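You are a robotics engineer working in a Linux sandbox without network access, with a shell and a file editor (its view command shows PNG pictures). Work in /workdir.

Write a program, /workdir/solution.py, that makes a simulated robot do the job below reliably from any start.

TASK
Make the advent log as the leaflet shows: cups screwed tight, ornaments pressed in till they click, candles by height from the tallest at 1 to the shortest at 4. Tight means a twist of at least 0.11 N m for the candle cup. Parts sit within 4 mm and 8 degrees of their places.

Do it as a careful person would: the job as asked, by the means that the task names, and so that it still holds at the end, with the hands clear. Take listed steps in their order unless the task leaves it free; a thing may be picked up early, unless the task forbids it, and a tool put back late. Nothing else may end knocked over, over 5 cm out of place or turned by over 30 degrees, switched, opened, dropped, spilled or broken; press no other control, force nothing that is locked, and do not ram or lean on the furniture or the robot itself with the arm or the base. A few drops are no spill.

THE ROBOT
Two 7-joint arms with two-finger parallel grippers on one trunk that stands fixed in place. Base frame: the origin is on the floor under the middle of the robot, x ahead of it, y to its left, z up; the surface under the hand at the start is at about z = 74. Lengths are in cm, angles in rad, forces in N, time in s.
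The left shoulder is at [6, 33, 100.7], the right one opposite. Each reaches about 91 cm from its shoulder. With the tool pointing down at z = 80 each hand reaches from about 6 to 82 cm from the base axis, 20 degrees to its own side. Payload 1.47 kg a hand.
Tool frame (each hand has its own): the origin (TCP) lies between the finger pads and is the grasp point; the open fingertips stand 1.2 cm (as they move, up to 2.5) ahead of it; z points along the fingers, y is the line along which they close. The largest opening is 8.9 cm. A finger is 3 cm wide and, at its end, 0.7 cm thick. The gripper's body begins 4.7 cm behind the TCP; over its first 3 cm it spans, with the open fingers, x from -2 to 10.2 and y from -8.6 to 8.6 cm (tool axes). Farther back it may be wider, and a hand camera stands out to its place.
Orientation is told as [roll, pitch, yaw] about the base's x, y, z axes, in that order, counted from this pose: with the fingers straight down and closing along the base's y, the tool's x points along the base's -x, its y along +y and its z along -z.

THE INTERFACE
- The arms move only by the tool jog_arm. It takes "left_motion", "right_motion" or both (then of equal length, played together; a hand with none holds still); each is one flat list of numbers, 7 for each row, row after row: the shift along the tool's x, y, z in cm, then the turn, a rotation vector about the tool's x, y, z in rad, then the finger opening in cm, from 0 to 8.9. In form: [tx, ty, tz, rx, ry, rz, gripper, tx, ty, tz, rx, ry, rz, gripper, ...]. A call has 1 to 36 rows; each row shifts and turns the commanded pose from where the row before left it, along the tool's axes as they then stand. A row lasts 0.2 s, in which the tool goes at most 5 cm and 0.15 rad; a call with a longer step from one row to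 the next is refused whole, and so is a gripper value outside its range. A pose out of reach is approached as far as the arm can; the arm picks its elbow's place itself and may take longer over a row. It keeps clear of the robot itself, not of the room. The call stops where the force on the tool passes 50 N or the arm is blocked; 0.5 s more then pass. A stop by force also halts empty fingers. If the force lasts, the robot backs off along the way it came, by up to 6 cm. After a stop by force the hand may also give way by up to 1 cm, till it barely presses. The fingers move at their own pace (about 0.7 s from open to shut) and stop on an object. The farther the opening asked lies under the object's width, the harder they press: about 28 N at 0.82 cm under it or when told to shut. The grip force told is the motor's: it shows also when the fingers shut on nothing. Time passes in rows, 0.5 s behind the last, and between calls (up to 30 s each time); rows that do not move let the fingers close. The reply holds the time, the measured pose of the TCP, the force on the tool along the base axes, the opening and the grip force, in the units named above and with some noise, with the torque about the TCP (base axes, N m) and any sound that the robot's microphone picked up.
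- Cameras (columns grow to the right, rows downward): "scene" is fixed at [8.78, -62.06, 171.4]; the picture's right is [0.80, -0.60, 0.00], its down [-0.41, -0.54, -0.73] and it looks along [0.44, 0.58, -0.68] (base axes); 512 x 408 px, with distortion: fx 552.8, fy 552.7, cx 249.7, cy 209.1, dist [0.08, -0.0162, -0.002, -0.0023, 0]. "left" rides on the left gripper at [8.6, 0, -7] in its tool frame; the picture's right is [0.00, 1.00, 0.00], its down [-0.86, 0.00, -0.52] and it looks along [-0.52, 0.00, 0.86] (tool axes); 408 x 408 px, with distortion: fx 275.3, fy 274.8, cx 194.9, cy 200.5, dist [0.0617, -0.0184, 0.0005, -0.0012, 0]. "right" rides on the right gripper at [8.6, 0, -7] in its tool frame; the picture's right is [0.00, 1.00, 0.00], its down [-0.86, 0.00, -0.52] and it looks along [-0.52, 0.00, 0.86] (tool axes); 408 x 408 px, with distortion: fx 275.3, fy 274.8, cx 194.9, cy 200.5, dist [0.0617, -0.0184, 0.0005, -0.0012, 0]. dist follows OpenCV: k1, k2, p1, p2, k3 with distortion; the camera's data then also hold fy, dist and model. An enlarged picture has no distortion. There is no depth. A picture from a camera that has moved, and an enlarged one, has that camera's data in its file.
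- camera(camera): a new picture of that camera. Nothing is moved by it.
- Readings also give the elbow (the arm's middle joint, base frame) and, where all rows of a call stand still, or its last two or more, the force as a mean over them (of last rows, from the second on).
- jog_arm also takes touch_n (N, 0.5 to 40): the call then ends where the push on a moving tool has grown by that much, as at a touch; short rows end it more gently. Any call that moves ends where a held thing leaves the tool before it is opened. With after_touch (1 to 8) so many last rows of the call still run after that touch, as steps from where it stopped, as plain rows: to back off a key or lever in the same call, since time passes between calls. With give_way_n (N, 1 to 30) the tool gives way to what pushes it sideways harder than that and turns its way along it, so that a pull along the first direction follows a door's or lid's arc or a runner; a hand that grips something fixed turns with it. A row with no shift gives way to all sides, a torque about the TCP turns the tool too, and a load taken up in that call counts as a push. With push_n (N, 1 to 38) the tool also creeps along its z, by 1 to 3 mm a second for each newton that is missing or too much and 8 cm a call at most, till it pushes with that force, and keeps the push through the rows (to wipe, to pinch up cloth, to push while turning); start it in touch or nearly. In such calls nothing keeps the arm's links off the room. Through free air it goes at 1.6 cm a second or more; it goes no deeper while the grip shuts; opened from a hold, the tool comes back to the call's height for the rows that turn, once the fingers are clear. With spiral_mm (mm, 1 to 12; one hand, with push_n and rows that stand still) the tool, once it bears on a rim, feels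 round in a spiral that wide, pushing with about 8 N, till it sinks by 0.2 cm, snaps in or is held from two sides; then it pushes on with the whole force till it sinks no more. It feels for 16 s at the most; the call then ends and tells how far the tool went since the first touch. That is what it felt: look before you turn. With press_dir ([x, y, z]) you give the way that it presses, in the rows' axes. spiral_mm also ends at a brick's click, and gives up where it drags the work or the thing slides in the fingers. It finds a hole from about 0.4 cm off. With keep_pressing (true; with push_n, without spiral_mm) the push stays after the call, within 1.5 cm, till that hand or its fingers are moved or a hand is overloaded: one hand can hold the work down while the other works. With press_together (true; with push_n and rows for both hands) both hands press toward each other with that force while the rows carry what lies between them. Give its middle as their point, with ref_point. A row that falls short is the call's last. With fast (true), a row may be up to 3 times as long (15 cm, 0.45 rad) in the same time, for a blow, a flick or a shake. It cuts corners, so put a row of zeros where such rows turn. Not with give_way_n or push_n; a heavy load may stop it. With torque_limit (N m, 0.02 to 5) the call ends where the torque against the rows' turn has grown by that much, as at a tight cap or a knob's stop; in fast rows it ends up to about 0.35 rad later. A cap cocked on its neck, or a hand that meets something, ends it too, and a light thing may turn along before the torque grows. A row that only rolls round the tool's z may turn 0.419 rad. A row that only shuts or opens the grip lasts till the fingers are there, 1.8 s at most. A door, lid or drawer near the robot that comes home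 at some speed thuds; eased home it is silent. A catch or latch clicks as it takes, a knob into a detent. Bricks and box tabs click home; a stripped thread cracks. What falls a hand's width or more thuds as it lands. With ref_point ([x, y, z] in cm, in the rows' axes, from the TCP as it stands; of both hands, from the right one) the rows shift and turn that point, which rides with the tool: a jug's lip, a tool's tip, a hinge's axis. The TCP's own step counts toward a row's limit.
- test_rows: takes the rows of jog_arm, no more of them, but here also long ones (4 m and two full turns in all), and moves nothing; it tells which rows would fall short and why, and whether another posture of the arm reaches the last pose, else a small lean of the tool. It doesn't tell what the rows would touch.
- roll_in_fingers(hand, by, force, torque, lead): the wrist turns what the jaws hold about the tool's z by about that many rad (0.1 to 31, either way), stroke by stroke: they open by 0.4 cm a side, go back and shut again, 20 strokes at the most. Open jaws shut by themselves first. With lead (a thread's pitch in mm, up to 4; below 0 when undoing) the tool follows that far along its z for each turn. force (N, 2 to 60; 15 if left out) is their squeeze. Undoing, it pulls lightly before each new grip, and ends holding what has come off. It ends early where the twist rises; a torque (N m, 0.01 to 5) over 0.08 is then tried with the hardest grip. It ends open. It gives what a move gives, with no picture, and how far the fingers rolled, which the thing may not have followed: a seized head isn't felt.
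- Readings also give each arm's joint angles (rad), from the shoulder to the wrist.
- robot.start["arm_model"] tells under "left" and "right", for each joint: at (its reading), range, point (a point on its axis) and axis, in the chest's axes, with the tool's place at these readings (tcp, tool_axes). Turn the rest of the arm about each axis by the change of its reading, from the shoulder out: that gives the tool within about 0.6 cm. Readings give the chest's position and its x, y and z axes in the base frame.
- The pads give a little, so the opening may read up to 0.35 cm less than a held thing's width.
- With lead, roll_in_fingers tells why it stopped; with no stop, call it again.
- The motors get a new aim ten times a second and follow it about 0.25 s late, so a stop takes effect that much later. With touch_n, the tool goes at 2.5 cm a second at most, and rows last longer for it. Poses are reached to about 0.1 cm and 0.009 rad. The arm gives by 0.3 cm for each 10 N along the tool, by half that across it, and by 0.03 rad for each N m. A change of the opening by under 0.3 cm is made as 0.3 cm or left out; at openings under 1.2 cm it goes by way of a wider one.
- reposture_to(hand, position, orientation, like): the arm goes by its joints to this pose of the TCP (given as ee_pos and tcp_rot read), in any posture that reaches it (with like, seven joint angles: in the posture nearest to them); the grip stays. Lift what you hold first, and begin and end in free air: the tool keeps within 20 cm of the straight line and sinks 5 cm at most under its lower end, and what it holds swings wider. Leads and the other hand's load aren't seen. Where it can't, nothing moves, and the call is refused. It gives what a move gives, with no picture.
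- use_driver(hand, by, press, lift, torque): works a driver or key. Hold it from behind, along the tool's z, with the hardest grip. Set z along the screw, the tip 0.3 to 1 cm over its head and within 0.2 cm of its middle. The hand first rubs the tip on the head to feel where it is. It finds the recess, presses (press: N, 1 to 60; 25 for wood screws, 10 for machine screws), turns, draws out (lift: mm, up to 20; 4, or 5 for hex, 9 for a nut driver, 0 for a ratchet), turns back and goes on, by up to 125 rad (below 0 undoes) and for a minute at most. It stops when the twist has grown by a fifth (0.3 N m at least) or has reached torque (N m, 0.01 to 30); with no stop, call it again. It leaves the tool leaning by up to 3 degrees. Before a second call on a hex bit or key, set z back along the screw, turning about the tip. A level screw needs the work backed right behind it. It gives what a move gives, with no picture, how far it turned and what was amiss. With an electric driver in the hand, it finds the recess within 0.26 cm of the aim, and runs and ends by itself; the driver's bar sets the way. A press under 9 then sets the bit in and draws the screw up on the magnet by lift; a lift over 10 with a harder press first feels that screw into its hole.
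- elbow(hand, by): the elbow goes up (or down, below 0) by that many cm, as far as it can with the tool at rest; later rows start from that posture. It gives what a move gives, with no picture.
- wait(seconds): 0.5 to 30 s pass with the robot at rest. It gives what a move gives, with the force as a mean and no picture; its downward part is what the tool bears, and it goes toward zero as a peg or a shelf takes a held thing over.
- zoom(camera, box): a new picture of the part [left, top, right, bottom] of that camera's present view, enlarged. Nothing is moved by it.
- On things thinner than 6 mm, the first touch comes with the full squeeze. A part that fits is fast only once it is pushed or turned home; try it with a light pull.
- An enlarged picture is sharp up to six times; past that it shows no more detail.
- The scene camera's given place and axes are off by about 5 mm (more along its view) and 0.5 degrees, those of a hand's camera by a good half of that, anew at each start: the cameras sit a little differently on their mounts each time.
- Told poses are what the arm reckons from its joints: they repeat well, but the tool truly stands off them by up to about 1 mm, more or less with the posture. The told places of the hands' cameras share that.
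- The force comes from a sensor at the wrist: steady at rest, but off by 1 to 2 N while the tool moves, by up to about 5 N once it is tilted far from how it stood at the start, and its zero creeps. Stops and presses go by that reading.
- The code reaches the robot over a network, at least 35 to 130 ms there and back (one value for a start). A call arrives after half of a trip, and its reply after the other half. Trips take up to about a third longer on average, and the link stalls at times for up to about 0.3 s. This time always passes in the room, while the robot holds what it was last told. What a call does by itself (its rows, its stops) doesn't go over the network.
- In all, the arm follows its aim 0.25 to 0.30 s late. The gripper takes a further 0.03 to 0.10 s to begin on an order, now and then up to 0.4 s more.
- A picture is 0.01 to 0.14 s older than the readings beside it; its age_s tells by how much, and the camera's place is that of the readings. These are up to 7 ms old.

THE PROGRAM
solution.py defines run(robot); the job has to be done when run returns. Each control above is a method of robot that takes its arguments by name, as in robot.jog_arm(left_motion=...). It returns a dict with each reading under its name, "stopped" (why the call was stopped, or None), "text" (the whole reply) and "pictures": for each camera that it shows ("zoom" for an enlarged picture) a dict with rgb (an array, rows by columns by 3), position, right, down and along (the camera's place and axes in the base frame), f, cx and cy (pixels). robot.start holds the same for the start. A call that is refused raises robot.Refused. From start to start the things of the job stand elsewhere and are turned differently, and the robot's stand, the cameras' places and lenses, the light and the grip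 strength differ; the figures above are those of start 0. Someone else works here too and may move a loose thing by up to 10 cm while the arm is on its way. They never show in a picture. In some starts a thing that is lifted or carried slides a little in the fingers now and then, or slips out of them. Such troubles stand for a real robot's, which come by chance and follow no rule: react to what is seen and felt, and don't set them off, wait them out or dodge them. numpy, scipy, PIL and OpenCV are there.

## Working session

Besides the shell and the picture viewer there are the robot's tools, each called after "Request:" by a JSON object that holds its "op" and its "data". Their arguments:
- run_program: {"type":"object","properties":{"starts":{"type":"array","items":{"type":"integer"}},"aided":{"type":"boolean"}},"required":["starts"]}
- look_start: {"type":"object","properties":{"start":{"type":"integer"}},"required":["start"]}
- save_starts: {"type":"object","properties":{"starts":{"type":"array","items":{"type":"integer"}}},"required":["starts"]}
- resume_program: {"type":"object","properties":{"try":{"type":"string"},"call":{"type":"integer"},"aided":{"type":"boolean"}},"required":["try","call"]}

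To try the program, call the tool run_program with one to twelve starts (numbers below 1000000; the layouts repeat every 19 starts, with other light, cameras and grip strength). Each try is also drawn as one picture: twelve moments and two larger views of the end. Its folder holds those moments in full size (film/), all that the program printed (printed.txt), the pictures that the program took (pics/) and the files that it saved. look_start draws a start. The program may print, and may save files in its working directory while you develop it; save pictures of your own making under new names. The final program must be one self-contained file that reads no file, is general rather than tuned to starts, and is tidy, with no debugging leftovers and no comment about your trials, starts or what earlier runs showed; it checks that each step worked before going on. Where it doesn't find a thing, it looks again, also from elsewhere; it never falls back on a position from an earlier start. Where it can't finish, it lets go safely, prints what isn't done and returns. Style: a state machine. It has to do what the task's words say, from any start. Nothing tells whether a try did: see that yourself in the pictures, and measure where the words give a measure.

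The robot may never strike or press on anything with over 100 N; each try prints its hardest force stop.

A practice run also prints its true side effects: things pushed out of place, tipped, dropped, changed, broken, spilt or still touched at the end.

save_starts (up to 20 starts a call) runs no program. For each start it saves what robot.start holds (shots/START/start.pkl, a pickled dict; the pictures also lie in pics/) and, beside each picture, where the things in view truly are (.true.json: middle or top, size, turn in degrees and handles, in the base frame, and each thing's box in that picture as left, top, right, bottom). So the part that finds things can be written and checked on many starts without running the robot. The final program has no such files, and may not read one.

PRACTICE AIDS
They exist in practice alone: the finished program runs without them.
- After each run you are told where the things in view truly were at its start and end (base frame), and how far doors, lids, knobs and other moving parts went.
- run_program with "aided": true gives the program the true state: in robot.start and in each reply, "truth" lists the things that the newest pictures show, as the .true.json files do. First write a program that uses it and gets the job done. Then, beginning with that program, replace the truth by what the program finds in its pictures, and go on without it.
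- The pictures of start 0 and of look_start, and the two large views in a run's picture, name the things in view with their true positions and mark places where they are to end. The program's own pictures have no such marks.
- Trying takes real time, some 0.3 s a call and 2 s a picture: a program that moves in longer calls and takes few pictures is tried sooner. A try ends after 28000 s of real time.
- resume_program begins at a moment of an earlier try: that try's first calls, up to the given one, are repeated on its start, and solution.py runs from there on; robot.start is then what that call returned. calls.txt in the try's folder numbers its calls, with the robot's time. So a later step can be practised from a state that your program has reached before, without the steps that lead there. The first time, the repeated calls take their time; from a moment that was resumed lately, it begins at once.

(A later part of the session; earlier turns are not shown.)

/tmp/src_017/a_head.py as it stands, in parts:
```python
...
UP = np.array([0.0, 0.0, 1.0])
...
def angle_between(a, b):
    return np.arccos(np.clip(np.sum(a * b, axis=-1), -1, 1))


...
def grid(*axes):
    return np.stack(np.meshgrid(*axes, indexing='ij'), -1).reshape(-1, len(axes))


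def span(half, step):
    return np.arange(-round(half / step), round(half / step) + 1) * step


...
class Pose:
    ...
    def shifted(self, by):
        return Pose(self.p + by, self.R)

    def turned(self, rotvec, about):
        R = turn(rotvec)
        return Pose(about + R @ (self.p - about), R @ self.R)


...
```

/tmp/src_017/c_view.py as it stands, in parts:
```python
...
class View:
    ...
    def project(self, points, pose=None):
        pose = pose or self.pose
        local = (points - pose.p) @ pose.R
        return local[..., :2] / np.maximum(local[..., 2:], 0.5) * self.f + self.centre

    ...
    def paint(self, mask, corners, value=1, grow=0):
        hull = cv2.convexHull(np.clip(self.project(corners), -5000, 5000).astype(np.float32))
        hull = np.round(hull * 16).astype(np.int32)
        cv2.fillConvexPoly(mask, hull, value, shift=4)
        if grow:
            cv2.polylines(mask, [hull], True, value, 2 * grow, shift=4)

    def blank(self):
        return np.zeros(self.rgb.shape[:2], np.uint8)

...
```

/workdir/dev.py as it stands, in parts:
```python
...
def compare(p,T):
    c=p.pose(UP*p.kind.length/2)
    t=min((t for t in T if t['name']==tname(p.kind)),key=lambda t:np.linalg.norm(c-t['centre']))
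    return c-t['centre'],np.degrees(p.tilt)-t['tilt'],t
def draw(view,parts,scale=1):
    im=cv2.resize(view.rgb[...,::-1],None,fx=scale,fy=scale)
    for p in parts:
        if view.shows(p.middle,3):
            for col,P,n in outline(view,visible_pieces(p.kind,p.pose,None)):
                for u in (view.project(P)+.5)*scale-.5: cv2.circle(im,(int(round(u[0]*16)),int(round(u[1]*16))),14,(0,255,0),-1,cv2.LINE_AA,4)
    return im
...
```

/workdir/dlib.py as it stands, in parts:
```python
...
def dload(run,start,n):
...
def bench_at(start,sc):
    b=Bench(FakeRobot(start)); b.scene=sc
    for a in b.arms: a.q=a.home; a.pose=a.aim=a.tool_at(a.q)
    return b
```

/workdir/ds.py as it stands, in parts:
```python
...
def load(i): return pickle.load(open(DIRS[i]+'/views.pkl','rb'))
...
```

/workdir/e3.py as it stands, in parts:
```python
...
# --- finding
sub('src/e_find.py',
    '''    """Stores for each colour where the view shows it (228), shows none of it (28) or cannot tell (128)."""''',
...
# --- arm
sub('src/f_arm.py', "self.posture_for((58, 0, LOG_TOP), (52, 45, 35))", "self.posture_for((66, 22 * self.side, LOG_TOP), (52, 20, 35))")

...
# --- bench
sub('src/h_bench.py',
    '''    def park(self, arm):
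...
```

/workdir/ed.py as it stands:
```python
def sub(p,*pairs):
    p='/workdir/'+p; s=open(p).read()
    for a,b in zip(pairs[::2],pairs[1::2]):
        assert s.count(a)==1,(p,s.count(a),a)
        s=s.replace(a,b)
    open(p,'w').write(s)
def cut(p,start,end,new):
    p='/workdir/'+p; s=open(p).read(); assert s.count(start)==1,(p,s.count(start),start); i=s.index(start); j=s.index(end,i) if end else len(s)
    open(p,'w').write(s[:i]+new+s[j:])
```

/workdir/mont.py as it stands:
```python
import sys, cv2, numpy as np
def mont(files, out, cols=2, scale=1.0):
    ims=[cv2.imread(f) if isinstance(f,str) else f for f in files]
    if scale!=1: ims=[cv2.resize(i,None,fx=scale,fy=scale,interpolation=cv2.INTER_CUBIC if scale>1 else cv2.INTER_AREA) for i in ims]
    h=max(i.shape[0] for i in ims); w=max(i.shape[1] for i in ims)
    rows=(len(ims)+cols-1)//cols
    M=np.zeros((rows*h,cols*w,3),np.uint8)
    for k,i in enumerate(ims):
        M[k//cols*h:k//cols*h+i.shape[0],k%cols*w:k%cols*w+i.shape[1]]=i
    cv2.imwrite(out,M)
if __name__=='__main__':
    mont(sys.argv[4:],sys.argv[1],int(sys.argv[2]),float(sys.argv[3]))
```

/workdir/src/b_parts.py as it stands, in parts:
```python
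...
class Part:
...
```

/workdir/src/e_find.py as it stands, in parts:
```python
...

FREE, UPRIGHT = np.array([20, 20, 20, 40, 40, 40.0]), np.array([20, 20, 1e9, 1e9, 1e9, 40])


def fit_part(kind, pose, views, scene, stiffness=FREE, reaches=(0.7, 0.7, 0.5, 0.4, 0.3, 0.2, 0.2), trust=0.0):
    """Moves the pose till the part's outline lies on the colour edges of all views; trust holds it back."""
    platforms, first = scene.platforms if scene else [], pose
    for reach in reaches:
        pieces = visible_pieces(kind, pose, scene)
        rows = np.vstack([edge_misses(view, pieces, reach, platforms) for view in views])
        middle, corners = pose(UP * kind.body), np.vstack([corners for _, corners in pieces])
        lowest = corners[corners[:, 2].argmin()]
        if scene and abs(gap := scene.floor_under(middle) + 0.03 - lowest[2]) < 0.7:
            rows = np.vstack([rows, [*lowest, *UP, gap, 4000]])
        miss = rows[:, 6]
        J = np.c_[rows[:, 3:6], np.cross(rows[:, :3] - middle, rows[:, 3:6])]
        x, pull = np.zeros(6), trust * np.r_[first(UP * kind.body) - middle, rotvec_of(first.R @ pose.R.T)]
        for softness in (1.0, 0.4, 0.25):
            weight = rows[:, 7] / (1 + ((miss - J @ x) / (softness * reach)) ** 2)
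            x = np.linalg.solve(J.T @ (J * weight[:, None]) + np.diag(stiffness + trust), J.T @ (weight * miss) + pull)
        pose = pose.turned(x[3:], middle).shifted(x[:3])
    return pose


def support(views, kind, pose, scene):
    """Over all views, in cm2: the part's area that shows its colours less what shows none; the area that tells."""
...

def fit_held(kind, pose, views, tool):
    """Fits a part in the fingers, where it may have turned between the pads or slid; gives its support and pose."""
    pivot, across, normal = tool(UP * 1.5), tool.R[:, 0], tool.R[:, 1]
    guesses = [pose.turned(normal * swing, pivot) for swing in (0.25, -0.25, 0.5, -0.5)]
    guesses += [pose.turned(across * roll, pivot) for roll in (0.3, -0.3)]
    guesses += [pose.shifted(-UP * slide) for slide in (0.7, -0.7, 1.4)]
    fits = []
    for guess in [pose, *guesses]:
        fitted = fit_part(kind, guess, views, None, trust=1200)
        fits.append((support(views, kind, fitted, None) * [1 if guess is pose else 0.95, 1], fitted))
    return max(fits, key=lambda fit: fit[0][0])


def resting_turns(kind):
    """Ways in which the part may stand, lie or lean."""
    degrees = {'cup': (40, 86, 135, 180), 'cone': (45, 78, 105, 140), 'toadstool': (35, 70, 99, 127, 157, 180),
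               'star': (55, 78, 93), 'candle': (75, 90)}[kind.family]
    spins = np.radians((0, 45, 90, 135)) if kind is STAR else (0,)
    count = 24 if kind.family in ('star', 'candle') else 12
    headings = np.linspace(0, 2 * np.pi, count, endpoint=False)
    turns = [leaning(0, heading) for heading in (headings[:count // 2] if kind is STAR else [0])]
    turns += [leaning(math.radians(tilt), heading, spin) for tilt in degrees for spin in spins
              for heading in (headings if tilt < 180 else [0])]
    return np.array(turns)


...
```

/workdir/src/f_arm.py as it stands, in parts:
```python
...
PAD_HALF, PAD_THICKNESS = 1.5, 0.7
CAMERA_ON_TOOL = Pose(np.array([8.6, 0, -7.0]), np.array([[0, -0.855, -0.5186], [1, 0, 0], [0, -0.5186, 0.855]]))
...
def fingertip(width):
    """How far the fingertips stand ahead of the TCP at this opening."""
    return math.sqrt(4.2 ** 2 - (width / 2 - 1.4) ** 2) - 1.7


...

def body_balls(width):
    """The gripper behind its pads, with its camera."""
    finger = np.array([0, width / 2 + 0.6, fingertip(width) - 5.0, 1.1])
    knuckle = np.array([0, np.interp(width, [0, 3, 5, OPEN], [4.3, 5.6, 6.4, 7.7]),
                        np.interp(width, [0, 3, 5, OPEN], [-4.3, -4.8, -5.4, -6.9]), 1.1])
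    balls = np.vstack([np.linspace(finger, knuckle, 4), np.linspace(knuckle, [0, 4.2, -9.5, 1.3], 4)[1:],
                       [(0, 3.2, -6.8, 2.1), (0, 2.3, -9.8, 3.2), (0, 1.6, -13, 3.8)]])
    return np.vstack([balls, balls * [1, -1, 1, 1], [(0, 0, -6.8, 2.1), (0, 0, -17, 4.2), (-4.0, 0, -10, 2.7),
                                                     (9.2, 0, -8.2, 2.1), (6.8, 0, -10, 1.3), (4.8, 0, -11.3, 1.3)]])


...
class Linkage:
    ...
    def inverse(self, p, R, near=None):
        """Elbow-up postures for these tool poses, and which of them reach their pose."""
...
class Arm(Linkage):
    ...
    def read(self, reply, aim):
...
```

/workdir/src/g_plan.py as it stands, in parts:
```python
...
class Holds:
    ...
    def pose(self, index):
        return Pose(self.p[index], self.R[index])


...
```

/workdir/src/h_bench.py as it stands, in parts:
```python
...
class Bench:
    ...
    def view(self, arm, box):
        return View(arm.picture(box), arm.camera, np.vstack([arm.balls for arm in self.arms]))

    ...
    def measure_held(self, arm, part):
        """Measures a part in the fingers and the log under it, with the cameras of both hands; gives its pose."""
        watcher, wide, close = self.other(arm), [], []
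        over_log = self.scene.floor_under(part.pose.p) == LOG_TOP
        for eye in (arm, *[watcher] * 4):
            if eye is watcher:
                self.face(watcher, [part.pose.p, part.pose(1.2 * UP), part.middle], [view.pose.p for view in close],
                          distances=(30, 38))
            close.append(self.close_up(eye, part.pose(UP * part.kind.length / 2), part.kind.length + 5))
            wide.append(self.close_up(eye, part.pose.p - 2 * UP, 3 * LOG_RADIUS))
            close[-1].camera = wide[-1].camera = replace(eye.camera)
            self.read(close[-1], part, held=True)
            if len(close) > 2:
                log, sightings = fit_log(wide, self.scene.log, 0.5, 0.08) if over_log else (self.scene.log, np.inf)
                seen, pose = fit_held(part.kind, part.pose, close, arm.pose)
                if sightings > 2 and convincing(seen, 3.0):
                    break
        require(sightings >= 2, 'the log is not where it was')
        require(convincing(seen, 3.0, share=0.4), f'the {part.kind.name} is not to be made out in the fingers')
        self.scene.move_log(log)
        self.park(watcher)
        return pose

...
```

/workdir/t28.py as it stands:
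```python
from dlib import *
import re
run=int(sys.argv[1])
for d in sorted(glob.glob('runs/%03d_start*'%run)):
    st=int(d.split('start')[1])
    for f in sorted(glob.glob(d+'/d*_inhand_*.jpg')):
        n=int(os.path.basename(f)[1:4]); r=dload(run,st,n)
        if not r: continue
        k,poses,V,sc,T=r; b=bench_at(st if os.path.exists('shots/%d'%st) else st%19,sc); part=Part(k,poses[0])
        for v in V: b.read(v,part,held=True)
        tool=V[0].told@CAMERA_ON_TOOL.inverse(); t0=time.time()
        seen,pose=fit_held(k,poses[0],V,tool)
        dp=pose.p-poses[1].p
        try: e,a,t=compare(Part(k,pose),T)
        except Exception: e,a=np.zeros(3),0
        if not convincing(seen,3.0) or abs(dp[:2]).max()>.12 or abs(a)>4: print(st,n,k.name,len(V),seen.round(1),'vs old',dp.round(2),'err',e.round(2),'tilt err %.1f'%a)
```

View /tmp/o.png

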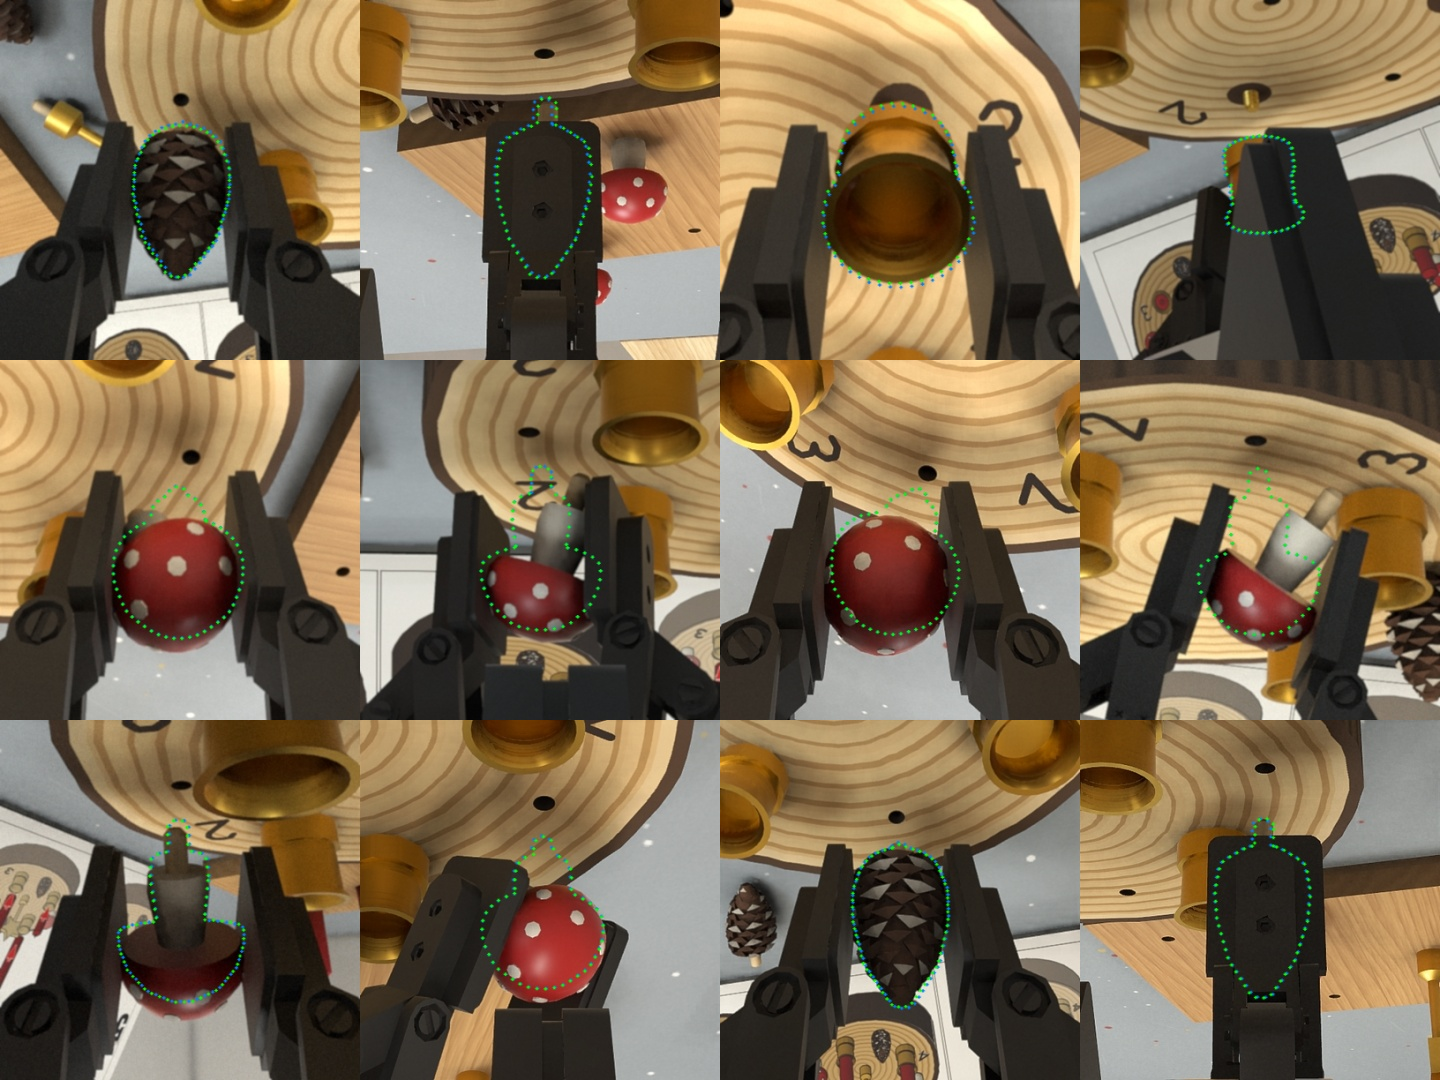

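```bash
cd /workdir && python3 - <<'E'
from ed import *
cut('src/e_find.py','def fit_held(','def resting_turns','''def fit_held(kind, pose, views, tool):
    """Fits a part in the fingers, where it may have turned between the pads or slid; gives its support and pose."""
    def fitted(guess, reaches):
        fit = fit_part(kind, guess, views, None, reaches=reaches, trust=1200)
        return support(views, kind, fit, None) * [1 if guess is pose else 0.95, 1], fit

    pivot = pose(UP * np.clip(pose.inverse()(tool(UP * 1.5))[2], 0, kind.length - 1))
    guesses = [pose.turned(tool.R @ (roll, swing, 0), pivot) for roll, swing in grid(span(0.6, 0.3), span(0.6, 0.3))]
    guesses += [pose.shifted(-UP * slide) for slide in (0.7, -0.7, 1.4)]
    rough = sorted((fitted(guess, (0.7, 0.5)) for guess in guesses), key=lambda fit: -fit[0][0])
    fits = [fitted(guess, REACHES) for guess in [pose] + [fit for _, fit in rough[:3]]]
    return max(fits, key=lambda fit: fit[0][0])


''')
sub('src/e_find.py',"""FREE, UPRIGHT = np.array([20, 20, 20, 40, 40, 40.0]), np.array([20, 20, 1e9, 1e9, 1e9, 40])
""","""FREE, UPRIGHT = np.array([20, 20, 20, 40, 40, 40.0]), np.array([20, 20, 1e9, 1e9, 1e9, 40])
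REACHES = (0.7, 0.7, 0.5, 0.4, 0.3, 0.2, 0.2)
""","reaches=(0.7, 0.7, 0.5, 0.4, 0.3, 0.2, 0.2), trust","reaches=REACHES, trust")
sub('src/f_arm.py','''def body_balls(width):''','''def mask_finger(view, tool, width):
    """Takes out of a view what the nearer finger hides of a held part."""
    side, tip, mask = tool.inverse()(view.pose.p)[1], fingertip(width), view.blank()
    if abs(side) > width / 2:
        for half, back, ends in ((PAD_HALF, PAD_THICKNESS, (tip - 4.2, tip)), (0.9, 1.35, (tip - 7.0, tip - 0.6))):
            view.paint(mask, tool(grid((-half, half), np.sign(side) * (width / 2 + np.array([0, back])), ends)), grow=2)
    for image in view.evidence.values():
        image[mask > 0] = 128


def body_balls(width):''')
sub('src/h_bench.py',"""            self.read(close[-1], part, held=True)
""","""            mask_finger(self.read(close[-1], part, held=True), arm.pose, arm.width)
""")
sub('t28.py',"""        for v in V: b.read(v,part,held=True)
        tool=V[0].told@CAMERA_ON_TOOL.inverse(); t0=time.time()
""","""        tool=V[0].told@CAMERA_ON_TOOL.inverse(); t0=time.time()
        dd=pickle.load(open(d+'/d%03d.pkl'%n,'rb'))
        if 'tools' in dd: tool=min((Pose(*x) for x in dd['tools']),key=lambda x:np.linalg.norm(x.p-tool.p))
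        L=open(d+'/dbg.txt').read(); w=float(re.findall(r' w ([\\d.]+)',L[:L.rindex('ALIGN',0,L.index('inhand d%d '%n))])[-1])
        for v in V: mask_finger(b.read(v,part,held=True),tool,w)
""","'tilt err %.1f'%a)","""'tilt err %.1f'%a,'w',w,'%.1fs'%(time.time()-t0)); cv2.imwrite('/tmp/h_%d_%d.png'%(st,n),np.hstack([cv2.resize(draw(v,[Part(k,pose)]),(300,300)) for v in V[:2]]))""")
E
rm -f /tmp/h_*.png; python3 t28.py 17
```

```text
0 10 cup 2 [ 5.6 11.9] vs old [0. 0. 0.] err [ 0.04 -0.09  0.04] tilt err 0.5 w 2.93 0.3s
0 29 toadstool 2 [10.9 12.3] vs old [0.02 0.13 0.15] err [-0.02 -0.01 -0.07] tilt err 0.8 w 3.16 0.3s
0 30 toadstool 2 [ 9.9 11.8] vs old [-0.01 -0.04 -0.09] err [-0.09 -0.35  0.06] tilt err -4.5 w 3.08 0.3s
0 31 toadstool 2 [ 9.6 11.8] vs old [0.14 0.05 0.11] err [ 0.23 -0.41 -0.31] tilt err -21.9 w 3.04 0.3s
0 35 toadstool 2 [11.6 13.1] vs old [-0.02 -0.8  -0.  ] err [ 0.07 -0.2   0.09] tilt err 9.0 w 3.16 0.3s
0 56 short candle 2 [14.7 16.8] vs old [ 0.1   0.01 -0.01] err [ 0.33 -0.02 -0.01] tilt err 4.6 w 1.96 0.2s
0 57 short candle 2 [15.5 17.4] vs old [0.03 0.   0.01] err [0.25 0.   0.1 ] tilt err -4.7 w 1.96 0.2s
0 58 short candle 2 [15.4 17.5] vs old [ 0.02 -0.    0.01] err [0.22 0.   0.13] tilt err -4.5 w 1.96 0.2s
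0 62 short candle 2 [20.5 22.4] vs old [0.07 0.31 0.02] err [-0.05 -0.39  0.07] tilt err 4.4 w 1.96 0.2s
0 65 short candle 2 [21.1 22.3] vs old [0.28 0.23 0.04] err [-0.21 -0.24  0.06] tilt err 5.7 w 1.96 0.2s
0 76 short candle 2 [20.7 22.2] vs old [0.24 0.3  0.04] err [-0.24 -0.25  0.03] tilt err 5.7 w 1.96 0.2s
10 22 cone 2 [4.6 5.6] vs old [ 0.12 -0.15  0.04] err [0.   0.04 0.  ] tilt err 4.1 w 2.79 0.3s
10 42 toadstool 2 [10.1 11.3] vs old [ 0.14 -0.2   0.5 ] err [ 0.05 -0.17 -0.13] tilt err -0.9 w 3.19 0.4s
10 47 toadstool 2 [8.  9.2] vs old [-0.54  1.31  0.24] err [ 0.07 -0.21  0.03] tilt err -1.8 w 3.19 0.3s
10 48 toadstool 2 [ 9.2 11.5] vs old [-1.13  1.56  0.79] err [ 0.39 -0.13 -0.31] tilt err -6.5 w 3.07 0.3s
10 53 toadstool 2 [6.4 8.5] vs old [-0.06 -0.2   0.68] err [0.08 0.05 0.23] tilt err -1.8 w 3.25 0.3s
10 61 toadstool 2 [13.7 14.4] vs old [ 0. -0. -0.] err [ 0.27  0.06 -0.06] tilt err -5.0 w 3.16 0.3s
10 65 toadstool 2 [ 9.5 10.8] vs old [-0.05  0.78  0.1 ] err [-0.09  0.33 -0.36] tilt err 1.1 w 3.25 0.3s
11 48 shortest candle 2 [13.1 14.9] vs old [ 0.17 -0.58 -0.15] err [ 0.05 -0.26 -0.06] tilt err 2.6 w 1.96 0.2s
11 51 shortest candle 2 [13.1 14.9] vs old [ 0.32  0.24 -0.46] err [-0.08  0.04 -0.09] tilt err -0.6 w 1.99 0.2s
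11 52 shortest candle 2 [11.9 13.3] vs old [ 0.28  0.06 -0.56] err [-0.15  0.08 -0.12] tilt err -1.9 w 1.96 0.2s
11 53 shortest candle 2 [11.7 12.8] vs old [ 0.33  0.06 -0.12] err [-0.06  0.01  0.26] tilt err -2.9 w 1.96 0.2s
11 54 shortest candle 2 [11.8 13.3] vs old [ 0.23  0.05 -0.55] err [-0.15  0.08 -0.21] tilt err -3.5 w 1.96 0.2s
4 26 cone 2 [10.8 12. ] vs old [-1.55 -0.11  0.73] err [ 0.18 -0.06 -0.19] tilt err 37.4 w 2.76 0.2s
4 39 toadstool 2 [7.7 9.6] vs old [-0.6  -1.15  0.54] err [ 0.02  0.13 -0.13] tilt err -9.2 w 3.17 0.3s
4 46 toadstool 2 [7.9 9. ] vs old [0.15 0.67 0.6 ] err [-0.34  0.23 -0.14] tilt err -14.3 w 3.17 0.3s
4 49 toadstool 2 [10.9 11.8] vs old [ 0.01 -0.   -0.  ] err [ 0.07 -0.03  0.06] tilt err -7.6 w 3.12 0.3s
4 53 toadstool 2 [ 9.  10.8] vs old [-2.26  0.81  0.31] err [-0.87  0.31 -0.41] tilt err 35.1 w 3.25 0.3s
4 100 toadstool 2 [ 9.7 11.7] vs old [-0.78 -0.62  0.23] err [-0.61  0.01 -0.38] tilt err 10.8 w 3.25 0.3s
6 45 toadstool 2 [10.5 11.7] vs old [0.09 0.31 0.13] err [-0.11 -0.07 -0.03] tilt err -1.8 w 3.29 0.3s
6 46 toadstool 2 [10.5 12. ] vs old [0.05 0.43 0.19] err [-0.02 -0.   -0.  ] tilt err -2.8 w 3.25 0.3s
6 47 toadstool 2 [ 9.9 11.5] vs old [0.12 0.57 0.23] err [-0.06  0.17 -0.23] tilt err 11.2 w 3.18 0.3s
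```

```bash
cd /workdir && python3 mont.py /tmp/o.png 3 1 /tmp/h_4_26.png /tmp/h_4_53.png /tmp/h_0_35.png /tmp/h_0_31.png /tmp/h_4_100.png /tmp/h_6_47.png /tmp/h_0_56.png /tmp/h_0_65.png /tmp/h_0_10.png /tmp/h_4_46.png /tmp/h_10_65.png /tmp/h_4_49.png
```

```text
(no output)
```

View /tmp/o.png

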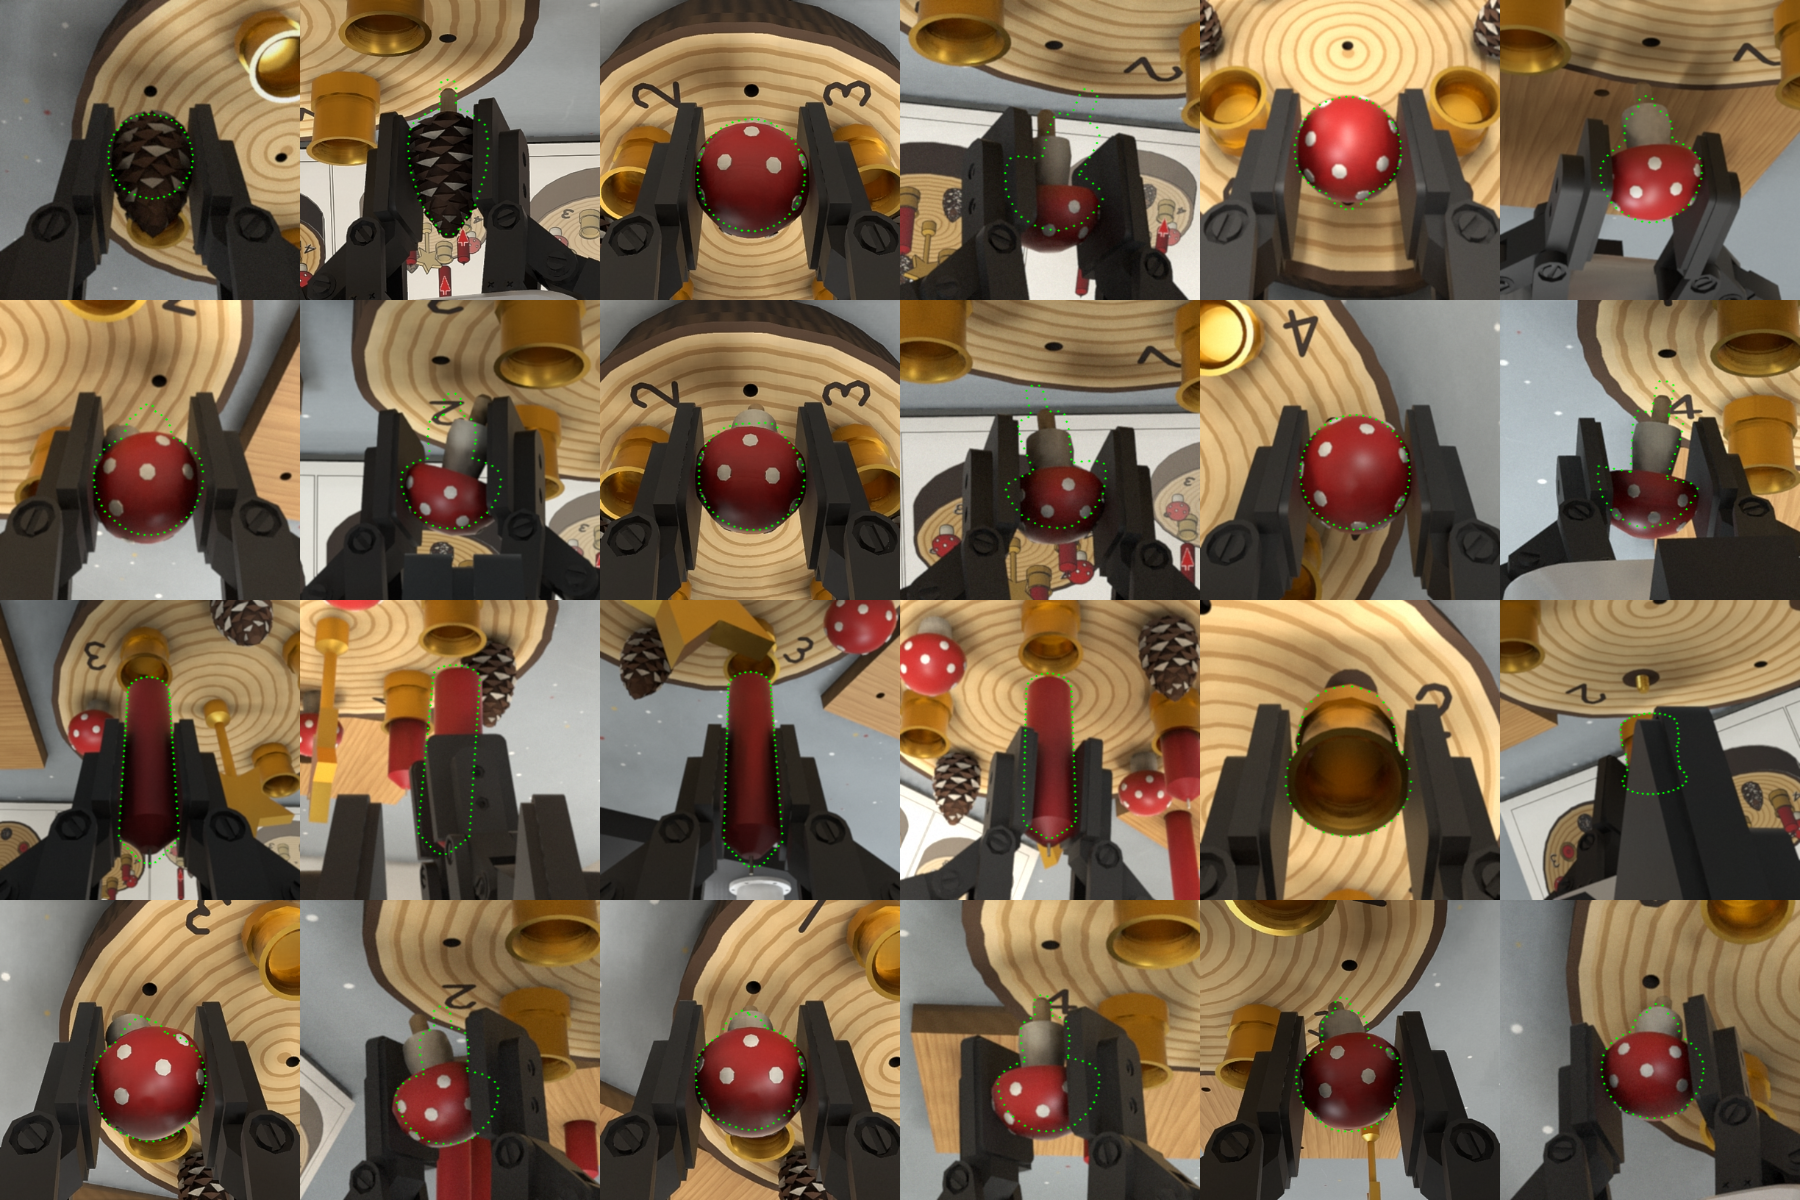

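```bash
cd /workdir && cat > hl.py <<'E'
from dlib import *
import re
def cases(runs,kinds=None):
  for run in runs:
    for d in sorted(glob.glob('runs/%03d_start*'%run)):
        st=int(d.split('start')[1]); L=open(d+'/dbg.txt').read()
        for f in sorted(glob.glob(d+'/d*_inhand_*.jpg')):
            if kinds and not any(x in f for x in kinds): continue
            n=int(os.path.basename(f)[1:4]); r=dload(run,st,n)
            if not r: continue
            k,poses,V,sc,T=r; b=bench_at(st%19,sc)
            tool=V[0].told@CAMERA_ON_TOOL.inverse(); dd=pickle.load(open(d+'/d%03d.pkl'%n,'rb'))
            if 'tools' in dd: tool=min((Pose(*x) for x in dd['tools']),key=lambda x:np.linalg.norm(x.p-tool.p))
            w=float(re.findall(r' w ([\d.]+)',L[:L.rindex('ALIGN',0,L.index('inhand d%d '%n))])[-1])
            yield (run,st,n),k,poses,V,b,T,tool,w
E
cat > t29.py <<'E'
from hl import *
for id,k,poses,V,b,T,tool,w in cases([17],['toadstool']):
    e,a,t=compare(Part(k,poses[1]),T)
    if abs(e).max()>.15 or abs(a)>3: continue
    v=V[1]; im=cv2.GaussianBlur(v.rgb.astype(np.float32),(0,0),1.5)/v.camera.white
    out=[]
    for z in (0.3,0.8,1.5,2.3):
        for off in (-0.5,0,0.5):
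            r_=0.28 if z<1.1 else 0.7
            u=v.project(poses[1](UP*z)+v.pose.R[:,0]*off*r_).round().astype(int); out.append(im[u[1],u[0]])
    out=np.array(out); f=lambda c:'%3.0f %.2f %.2f'%(c[0],(c[0]-c[1])/(c[0]+8),(c[1]-c[2])/(c[0]+8))
    print(id,'peg',' | '.join(f(out[i]) for i in (3,4,5)),'  stem',' | '.join(f(out[i]) for i in (6,7,8,10)))
E
python3 t29.py
```

```text
(17, 0, 28) peg 120 0.09 0.10 | 113 0.08 0.10 | 100 0.09 0.11   stem 136 0.07 0.08 | 108 0.08 0.09 |  80 0.09 0.12 |  89 0.61 0.06
(17, 0, 39) peg  91 0.15 0.16 |  91 0.13 0.14 |  89 0.13 0.15   stem  61 0.12 0.15 |  87 0.12 0.13 | 106 0.12 0.13 |  79 0.48 0.11
(17, 0, 45) peg 173 0.13 0.15 | 179 0.13 0.15 | 186 0.12 0.15   stem 147 0.14 0.15 | 147 0.12 0.13 | 143 0.10 0.11 | 163 0.66 0.09
(17, 10, 35) peg 116 0.15 0.17 | 108 0.15 0.17 |  92 0.17 0.20   stem 138 0.09 0.11 | 112 0.10 0.12 |  72 0.11 0.14 |  96 0.14 0.10
(17, 10, 38) peg 119 0.14 0.15 | 118 0.13 0.14 | 127 0.12 0.14   stem  83 0.14 0.13 | 130 0.14 0.15 | 137 0.12 0.14 |  74 0.52 0.10
(17, 10, 39) peg 131 0.12 0.14 | 130 0.12 0.14 | 139 0.13 0.14   stem 124 0.13 0.15 | 131 0.13 0.13 | 134 0.12 0.14 | 134 0.70 0.05
(17, 10, 57) peg 114 0.12 0.13 | 111 0.09 0.12 | 112 0.09 0.12   stem  82 0.11 0.12 | 103 0.09 0.10 | 110 0.11 0.11 |  86 0.51 0.10
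(17, 10, 60) peg 162 0.68 0.03 | 163 0.68 0.03 | 162 0.68 0.03   stem 165 0.67 0.03 | 169 0.69 0.03 | 174 0.69 0.03 | 176 0.70 0.03
(17, 11, 32) peg 112 0.12 0.13 | 110 0.13 0.14 | 109 0.13 0.14   stem 121 0.10 0.12 |  93 0.11 0.12 |  73 0.12 0.14 | 108 0.65 0.09
(17, 11, 36) peg 118 0.10 0.11 | 119 0.10 0.11 | 118 0.10 0.11   stem 109 0.10 0.11 | 114 0.10 0.10 | 103 0.11 0.10 | 105 0.66 0.03
(17, 4, 31) peg  91 0.11 0.14 |  92 0.12 0.14 |  99 0.13 0.15   stem  68 0.11 0.13 |  96 0.12 0.14 | 121 0.13 0.15 |  82 0.60 0.09
(17, 4, 37) peg  96 0.13 0.15 |  93 0.13 0.15 | 107 0.13 0.15   stem  49 0.14 0.15 | 115 0.15 0.16 | 129 0.13 0.15 |  68 0.59 0.10
(17, 4, 38) peg  88 0.14 0.16 | 102 0.13 0.15 | 113 0.13 0.15   stem  77 0.15 0.17 | 101 0.14 0.16 | 125 0.14 0.15 | 163 0.08 0.08
(17, 6, 35) peg 146 0.06 0.08 | 139 0.06 0.08 | 132 0.07 0.10   stem 135 0.05 0.07 | 126 0.06 0.08 | 116 0.07 0.09 |  99 0.54 0.01
```

```bash
cd /workdir && cat > t30.py <<'E'
from hl import *
for id,k,poses,V,b,T,tool,w in cases([17]):
    L=open('runs/%03d_start%d/dbg.txt'%id[:2]).read(); i=L.index('inhand d%d '%id[2]); first=L[:i].rfind('GRASP')>L[:i].rfind('inhand')
    if not first: continue
    e,a,t=compare(Part(k,poses[0]),T); e1,a1,_=compare(Part(k,poses[1]),T)
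    lean=np.degrees(angle_between(tool.axis,-UP))
    if abs(e).max()>.14 or abs(a)>2.5 or abs(e1).max()>.14 or abs(a1)>2.5: print(id[1:],k.name,'lean %.0f w %.2f'%(lean,w),'prior',e.round(2),'%.0f'%a,'fit',e1.round(2),'%.0f'%a1,'true tilt',t['tilt'])
    else: print(id[1:],k.name[:5],end='; ')
E
python3 t30.py
```

```text
(0, 2) cup; (0, 6) cup; (0, 10) cup; (0, 12) cup; (0, 16) cup; (0, 20) cone; (0, 24) cone; (0, 28) toadstool lean 0 w 3.21 prior [ 0.03 -0.15  0.02] 0 fit [ 0.01 -0.07  0.01] 2 true tilt 0
(0, 35) toadstool lean 69 w 3.16 prior [0.02 0.03 0.24] -3 fit [0.02 0.01 0.17] -4 true tilt 6
(0, 39) toads; (0, 45) toads; (0, 49) star; (0, 53) shortest candle lean 0 w 1.96 prior [-0.05  0.24 -0.  ] 0 fit [-0.04  0.25  0.01] 1 true tilt 0
(0, 56) short candle lean 7 w 1.96 prior [ 0.36 -0.02 -0.03] 0 fit [ 0.32 -0.02 -0.01] 6 true tilt 0
(0, 62) short candle lean 22 w 1.96 prior [-0.05 -0.42  0.06] 0 fit [-0.05 -0.42  0.06] 1 true tilt 0
(0, 65) short candle lean 14 w 1.96 prior [-0.24 -0.26  0.04] 0 fit [-0.23 -0.26  0.04] 1 true tilt 0
(0, 69) short candle lean 14 w 1.96 prior [-0.05  0.42 -0.06] -1 fit [-0.04  0.41 -0.07] 1 true tilt 1
(0, 72) short candle lean 14 w 1.96 prior [-0.16  0.37 -0.09] -1 fit [-0.14  0.36 -0.09] 1 true tilt 1
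(0, 76) short candle lean 14 w 1.96 prior [-0.26 -0.27  0.01] 0 fit [-0.26 -0.28  0.01] 1 true tilt 0
(0, 85) short candle lean 14 w 1.96 prior [-0.09  0.41  0.02] 0 fit [-0.08  0.41  0.02] 2 true tilt 0
(0, 88) short candle lean 14 w 1.96 prior [-0.05  0.26  0.02] -1 fit [-0.03  0.25  0.02] 1 true tilt 1
(0, 91) short; (0, 94) tall candle lean 14 w 1.96 prior [-0.06  0.03 -0.07] 0 fit [-0.03  0.03 -0.06] 3 true tilt 0
(0, 97) tallest candle lean 14 w 1.96 prior [-0.02 -0.1   0.01] 0 fit [-0.01 -0.09  0.02] 3 true tilt 0
(10, 3) cup; (10, 7) cup; (10, 11) cup; (10, 17) cup; (10, 22) cone lean 0 w 2.79 prior [-0.07  0.15 -0.05] 0 fit [-0.04  0.12 -0.03] 3 true tilt 0
(10, 27) cone lean 69 w 2.79 prior [ 0.05 -0.08  0.14] -1 fit [ 0.06 -0.06  0.11] -0 true tilt 5
(10, 31) cone lean 7 w 2.76 prior [0.03 0.17 0.03] -2 fit [0.02 0.16 0.02] -0 true tilt 2
(10, 35) toadstool lean 0 w 3.19 prior [ 0.01  0.03 -0.08] -3 fit [ 0.05  0.02 -0.08] -2 true tilt 3
(10, 38) toads; (10, 42) toadstool lean 0 w 3.19 prior [ 0.13 -0.35 -0.68] -3 fit [ 0.14 -0.31 -0.67] 9 true tilt 3
(10, 47) toadstool lean 22 w 3.19 prior [ 0.33 -0.58 -0.13] -17 fit [ 0.28 -0.57 -0.1 ] -7 true tilt 35
(10, 53) toadstool lean 45 w 3.25 prior [0.1  0.22 0.25] 0 fit [ 0.11  0.14 -0.45] -1 true tilt 3
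(10, 57) toadstool lean 22 w 3.16 prior [-0.07  0.07  0.02] -3 fit [ 0.02  0.01 -0.01] 0 true tilt 6
(10, 60) toads; (10, 65) toadstool lean 7 w 3.25 prior [-0.19  0.2  -0.48] -4 fit [-0.13  0.11 -0.52] 10 true tilt 4
(11, 3) cup; (11, 9) cup; (11, 13) cup; (11, 19) cup; (11, 23) cone; (11, 27) cone; (11, 32) toads; (11, 36) toads; (11, 45) star; (11, 48) shortest candle lean 0 w 1.96 prior [ 0.06 -0.28 -0.05] 0 fit [ 0.04 -0.18  0.01] 15 true tilt 0
(11, 51) shortest candle lean 7 w 1.99 prior [-0.08 -0.07  1.1 ] -8 fit [-0.08 -0.06  0.4 ] -8 true tilt 9
(18, 3) cup; (18, 7) cup; (18, 11) cup lean 0 w 2.88 prior [-0.09 -0.17 -0.1 ] -1 fit [-0.02 -0.11 -0.04] -1 true tilt 1
(18, 15) cup; (18, 18) cup; (18, 23) cone; (18, 29) cone; (4, 3) cup; (4, 7) cup; (4, 11) cup lean 0 w 2.91 prior [-0.15 -0.13  0.06] -1 fit [-0.06 -0.11  0.02] -0 true tilt 1
(4, 17) cup; (4, 22) cone lean 63 w 2.83 prior [-0.13  0.21  0.2 ] -0 fit [-0.11  0.18  0.2 ] -0 true tilt 1
(4, 26) cone lean 7 w 2.76 prior [ 0.07  0.07 -0.33] -1 fit [ 0.08  0.04 -0.33] -0 true tilt 1
(4, 31) toads; (4, 37) toads; (4, 43) toadstool lean 45 w 3.28 prior [0.06 0.   0.01] 1 fit [ 0.07  0.05 -1.39] 0 true tilt 3
(4, 46) toadstool lean 7 w 3.17 prior [-0.48  0.27 -0.79] -19 fit [-0.47  0.19 -0.8 ] -5 true tilt 19
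(4, 49) toadstool lean 14 w 3.12 prior [ 0.21 -0.01  0.05] -11 fit [ 0.06 -0.03  0.06] -7 true tilt 12
(4, 53) toadstool lean 7 w 3.25 prior [-0.28  0.12 -0.77] -9 fit [-0.24  0.05 -0.07] -6 true tilt 9
(4, 100) toadstool lean 7 w 3.25 prior [-0.32  0.1  -0.51] -7 fit [-0.31  0.09 -0.49] -6 true tilt 7
(4, 105) toadstool lean 45 w 3.20 prior [-0.01  0.11 -0.17] 1 fit [ 0.    0.03 -0.17] 2 true tilt 6
(4, 111) star; (6, 2) cup lean 0 w 2.87 prior [ 0.06 -0.15 -0.03] 0 fit [-0.03 -0.12  0.  ] 1 true tilt 0
(6, 6) cup; (6, 10) cup; (6, 14) cup; (6, 22) cone lean 75 w 2.80 prior [-0.16  0.07  0.06] -0 fit [-0.14  0.03  0.06] 2 true tilt 1
(6, 28) cone lean 83 w 2.87 prior [-0.16  0.1   0.05] 1 fit [-0.16  0.05  0.05] 3 true tilt 2
(6, 31) cone; (6, 35) toads; (6, 38) toadstool lean 7 w 3.25 prior [-0.1  -0.15  0.  ] 0 fit [-0.04 -0.19  0.02] 2 true tilt 0
(6, 45) toadstool lean 0 w 3.29 prior [-0.48 -0.46 -0.1 ] -25 fit [-0.14 -0.23 -0.06] -6 true tilt 35
```

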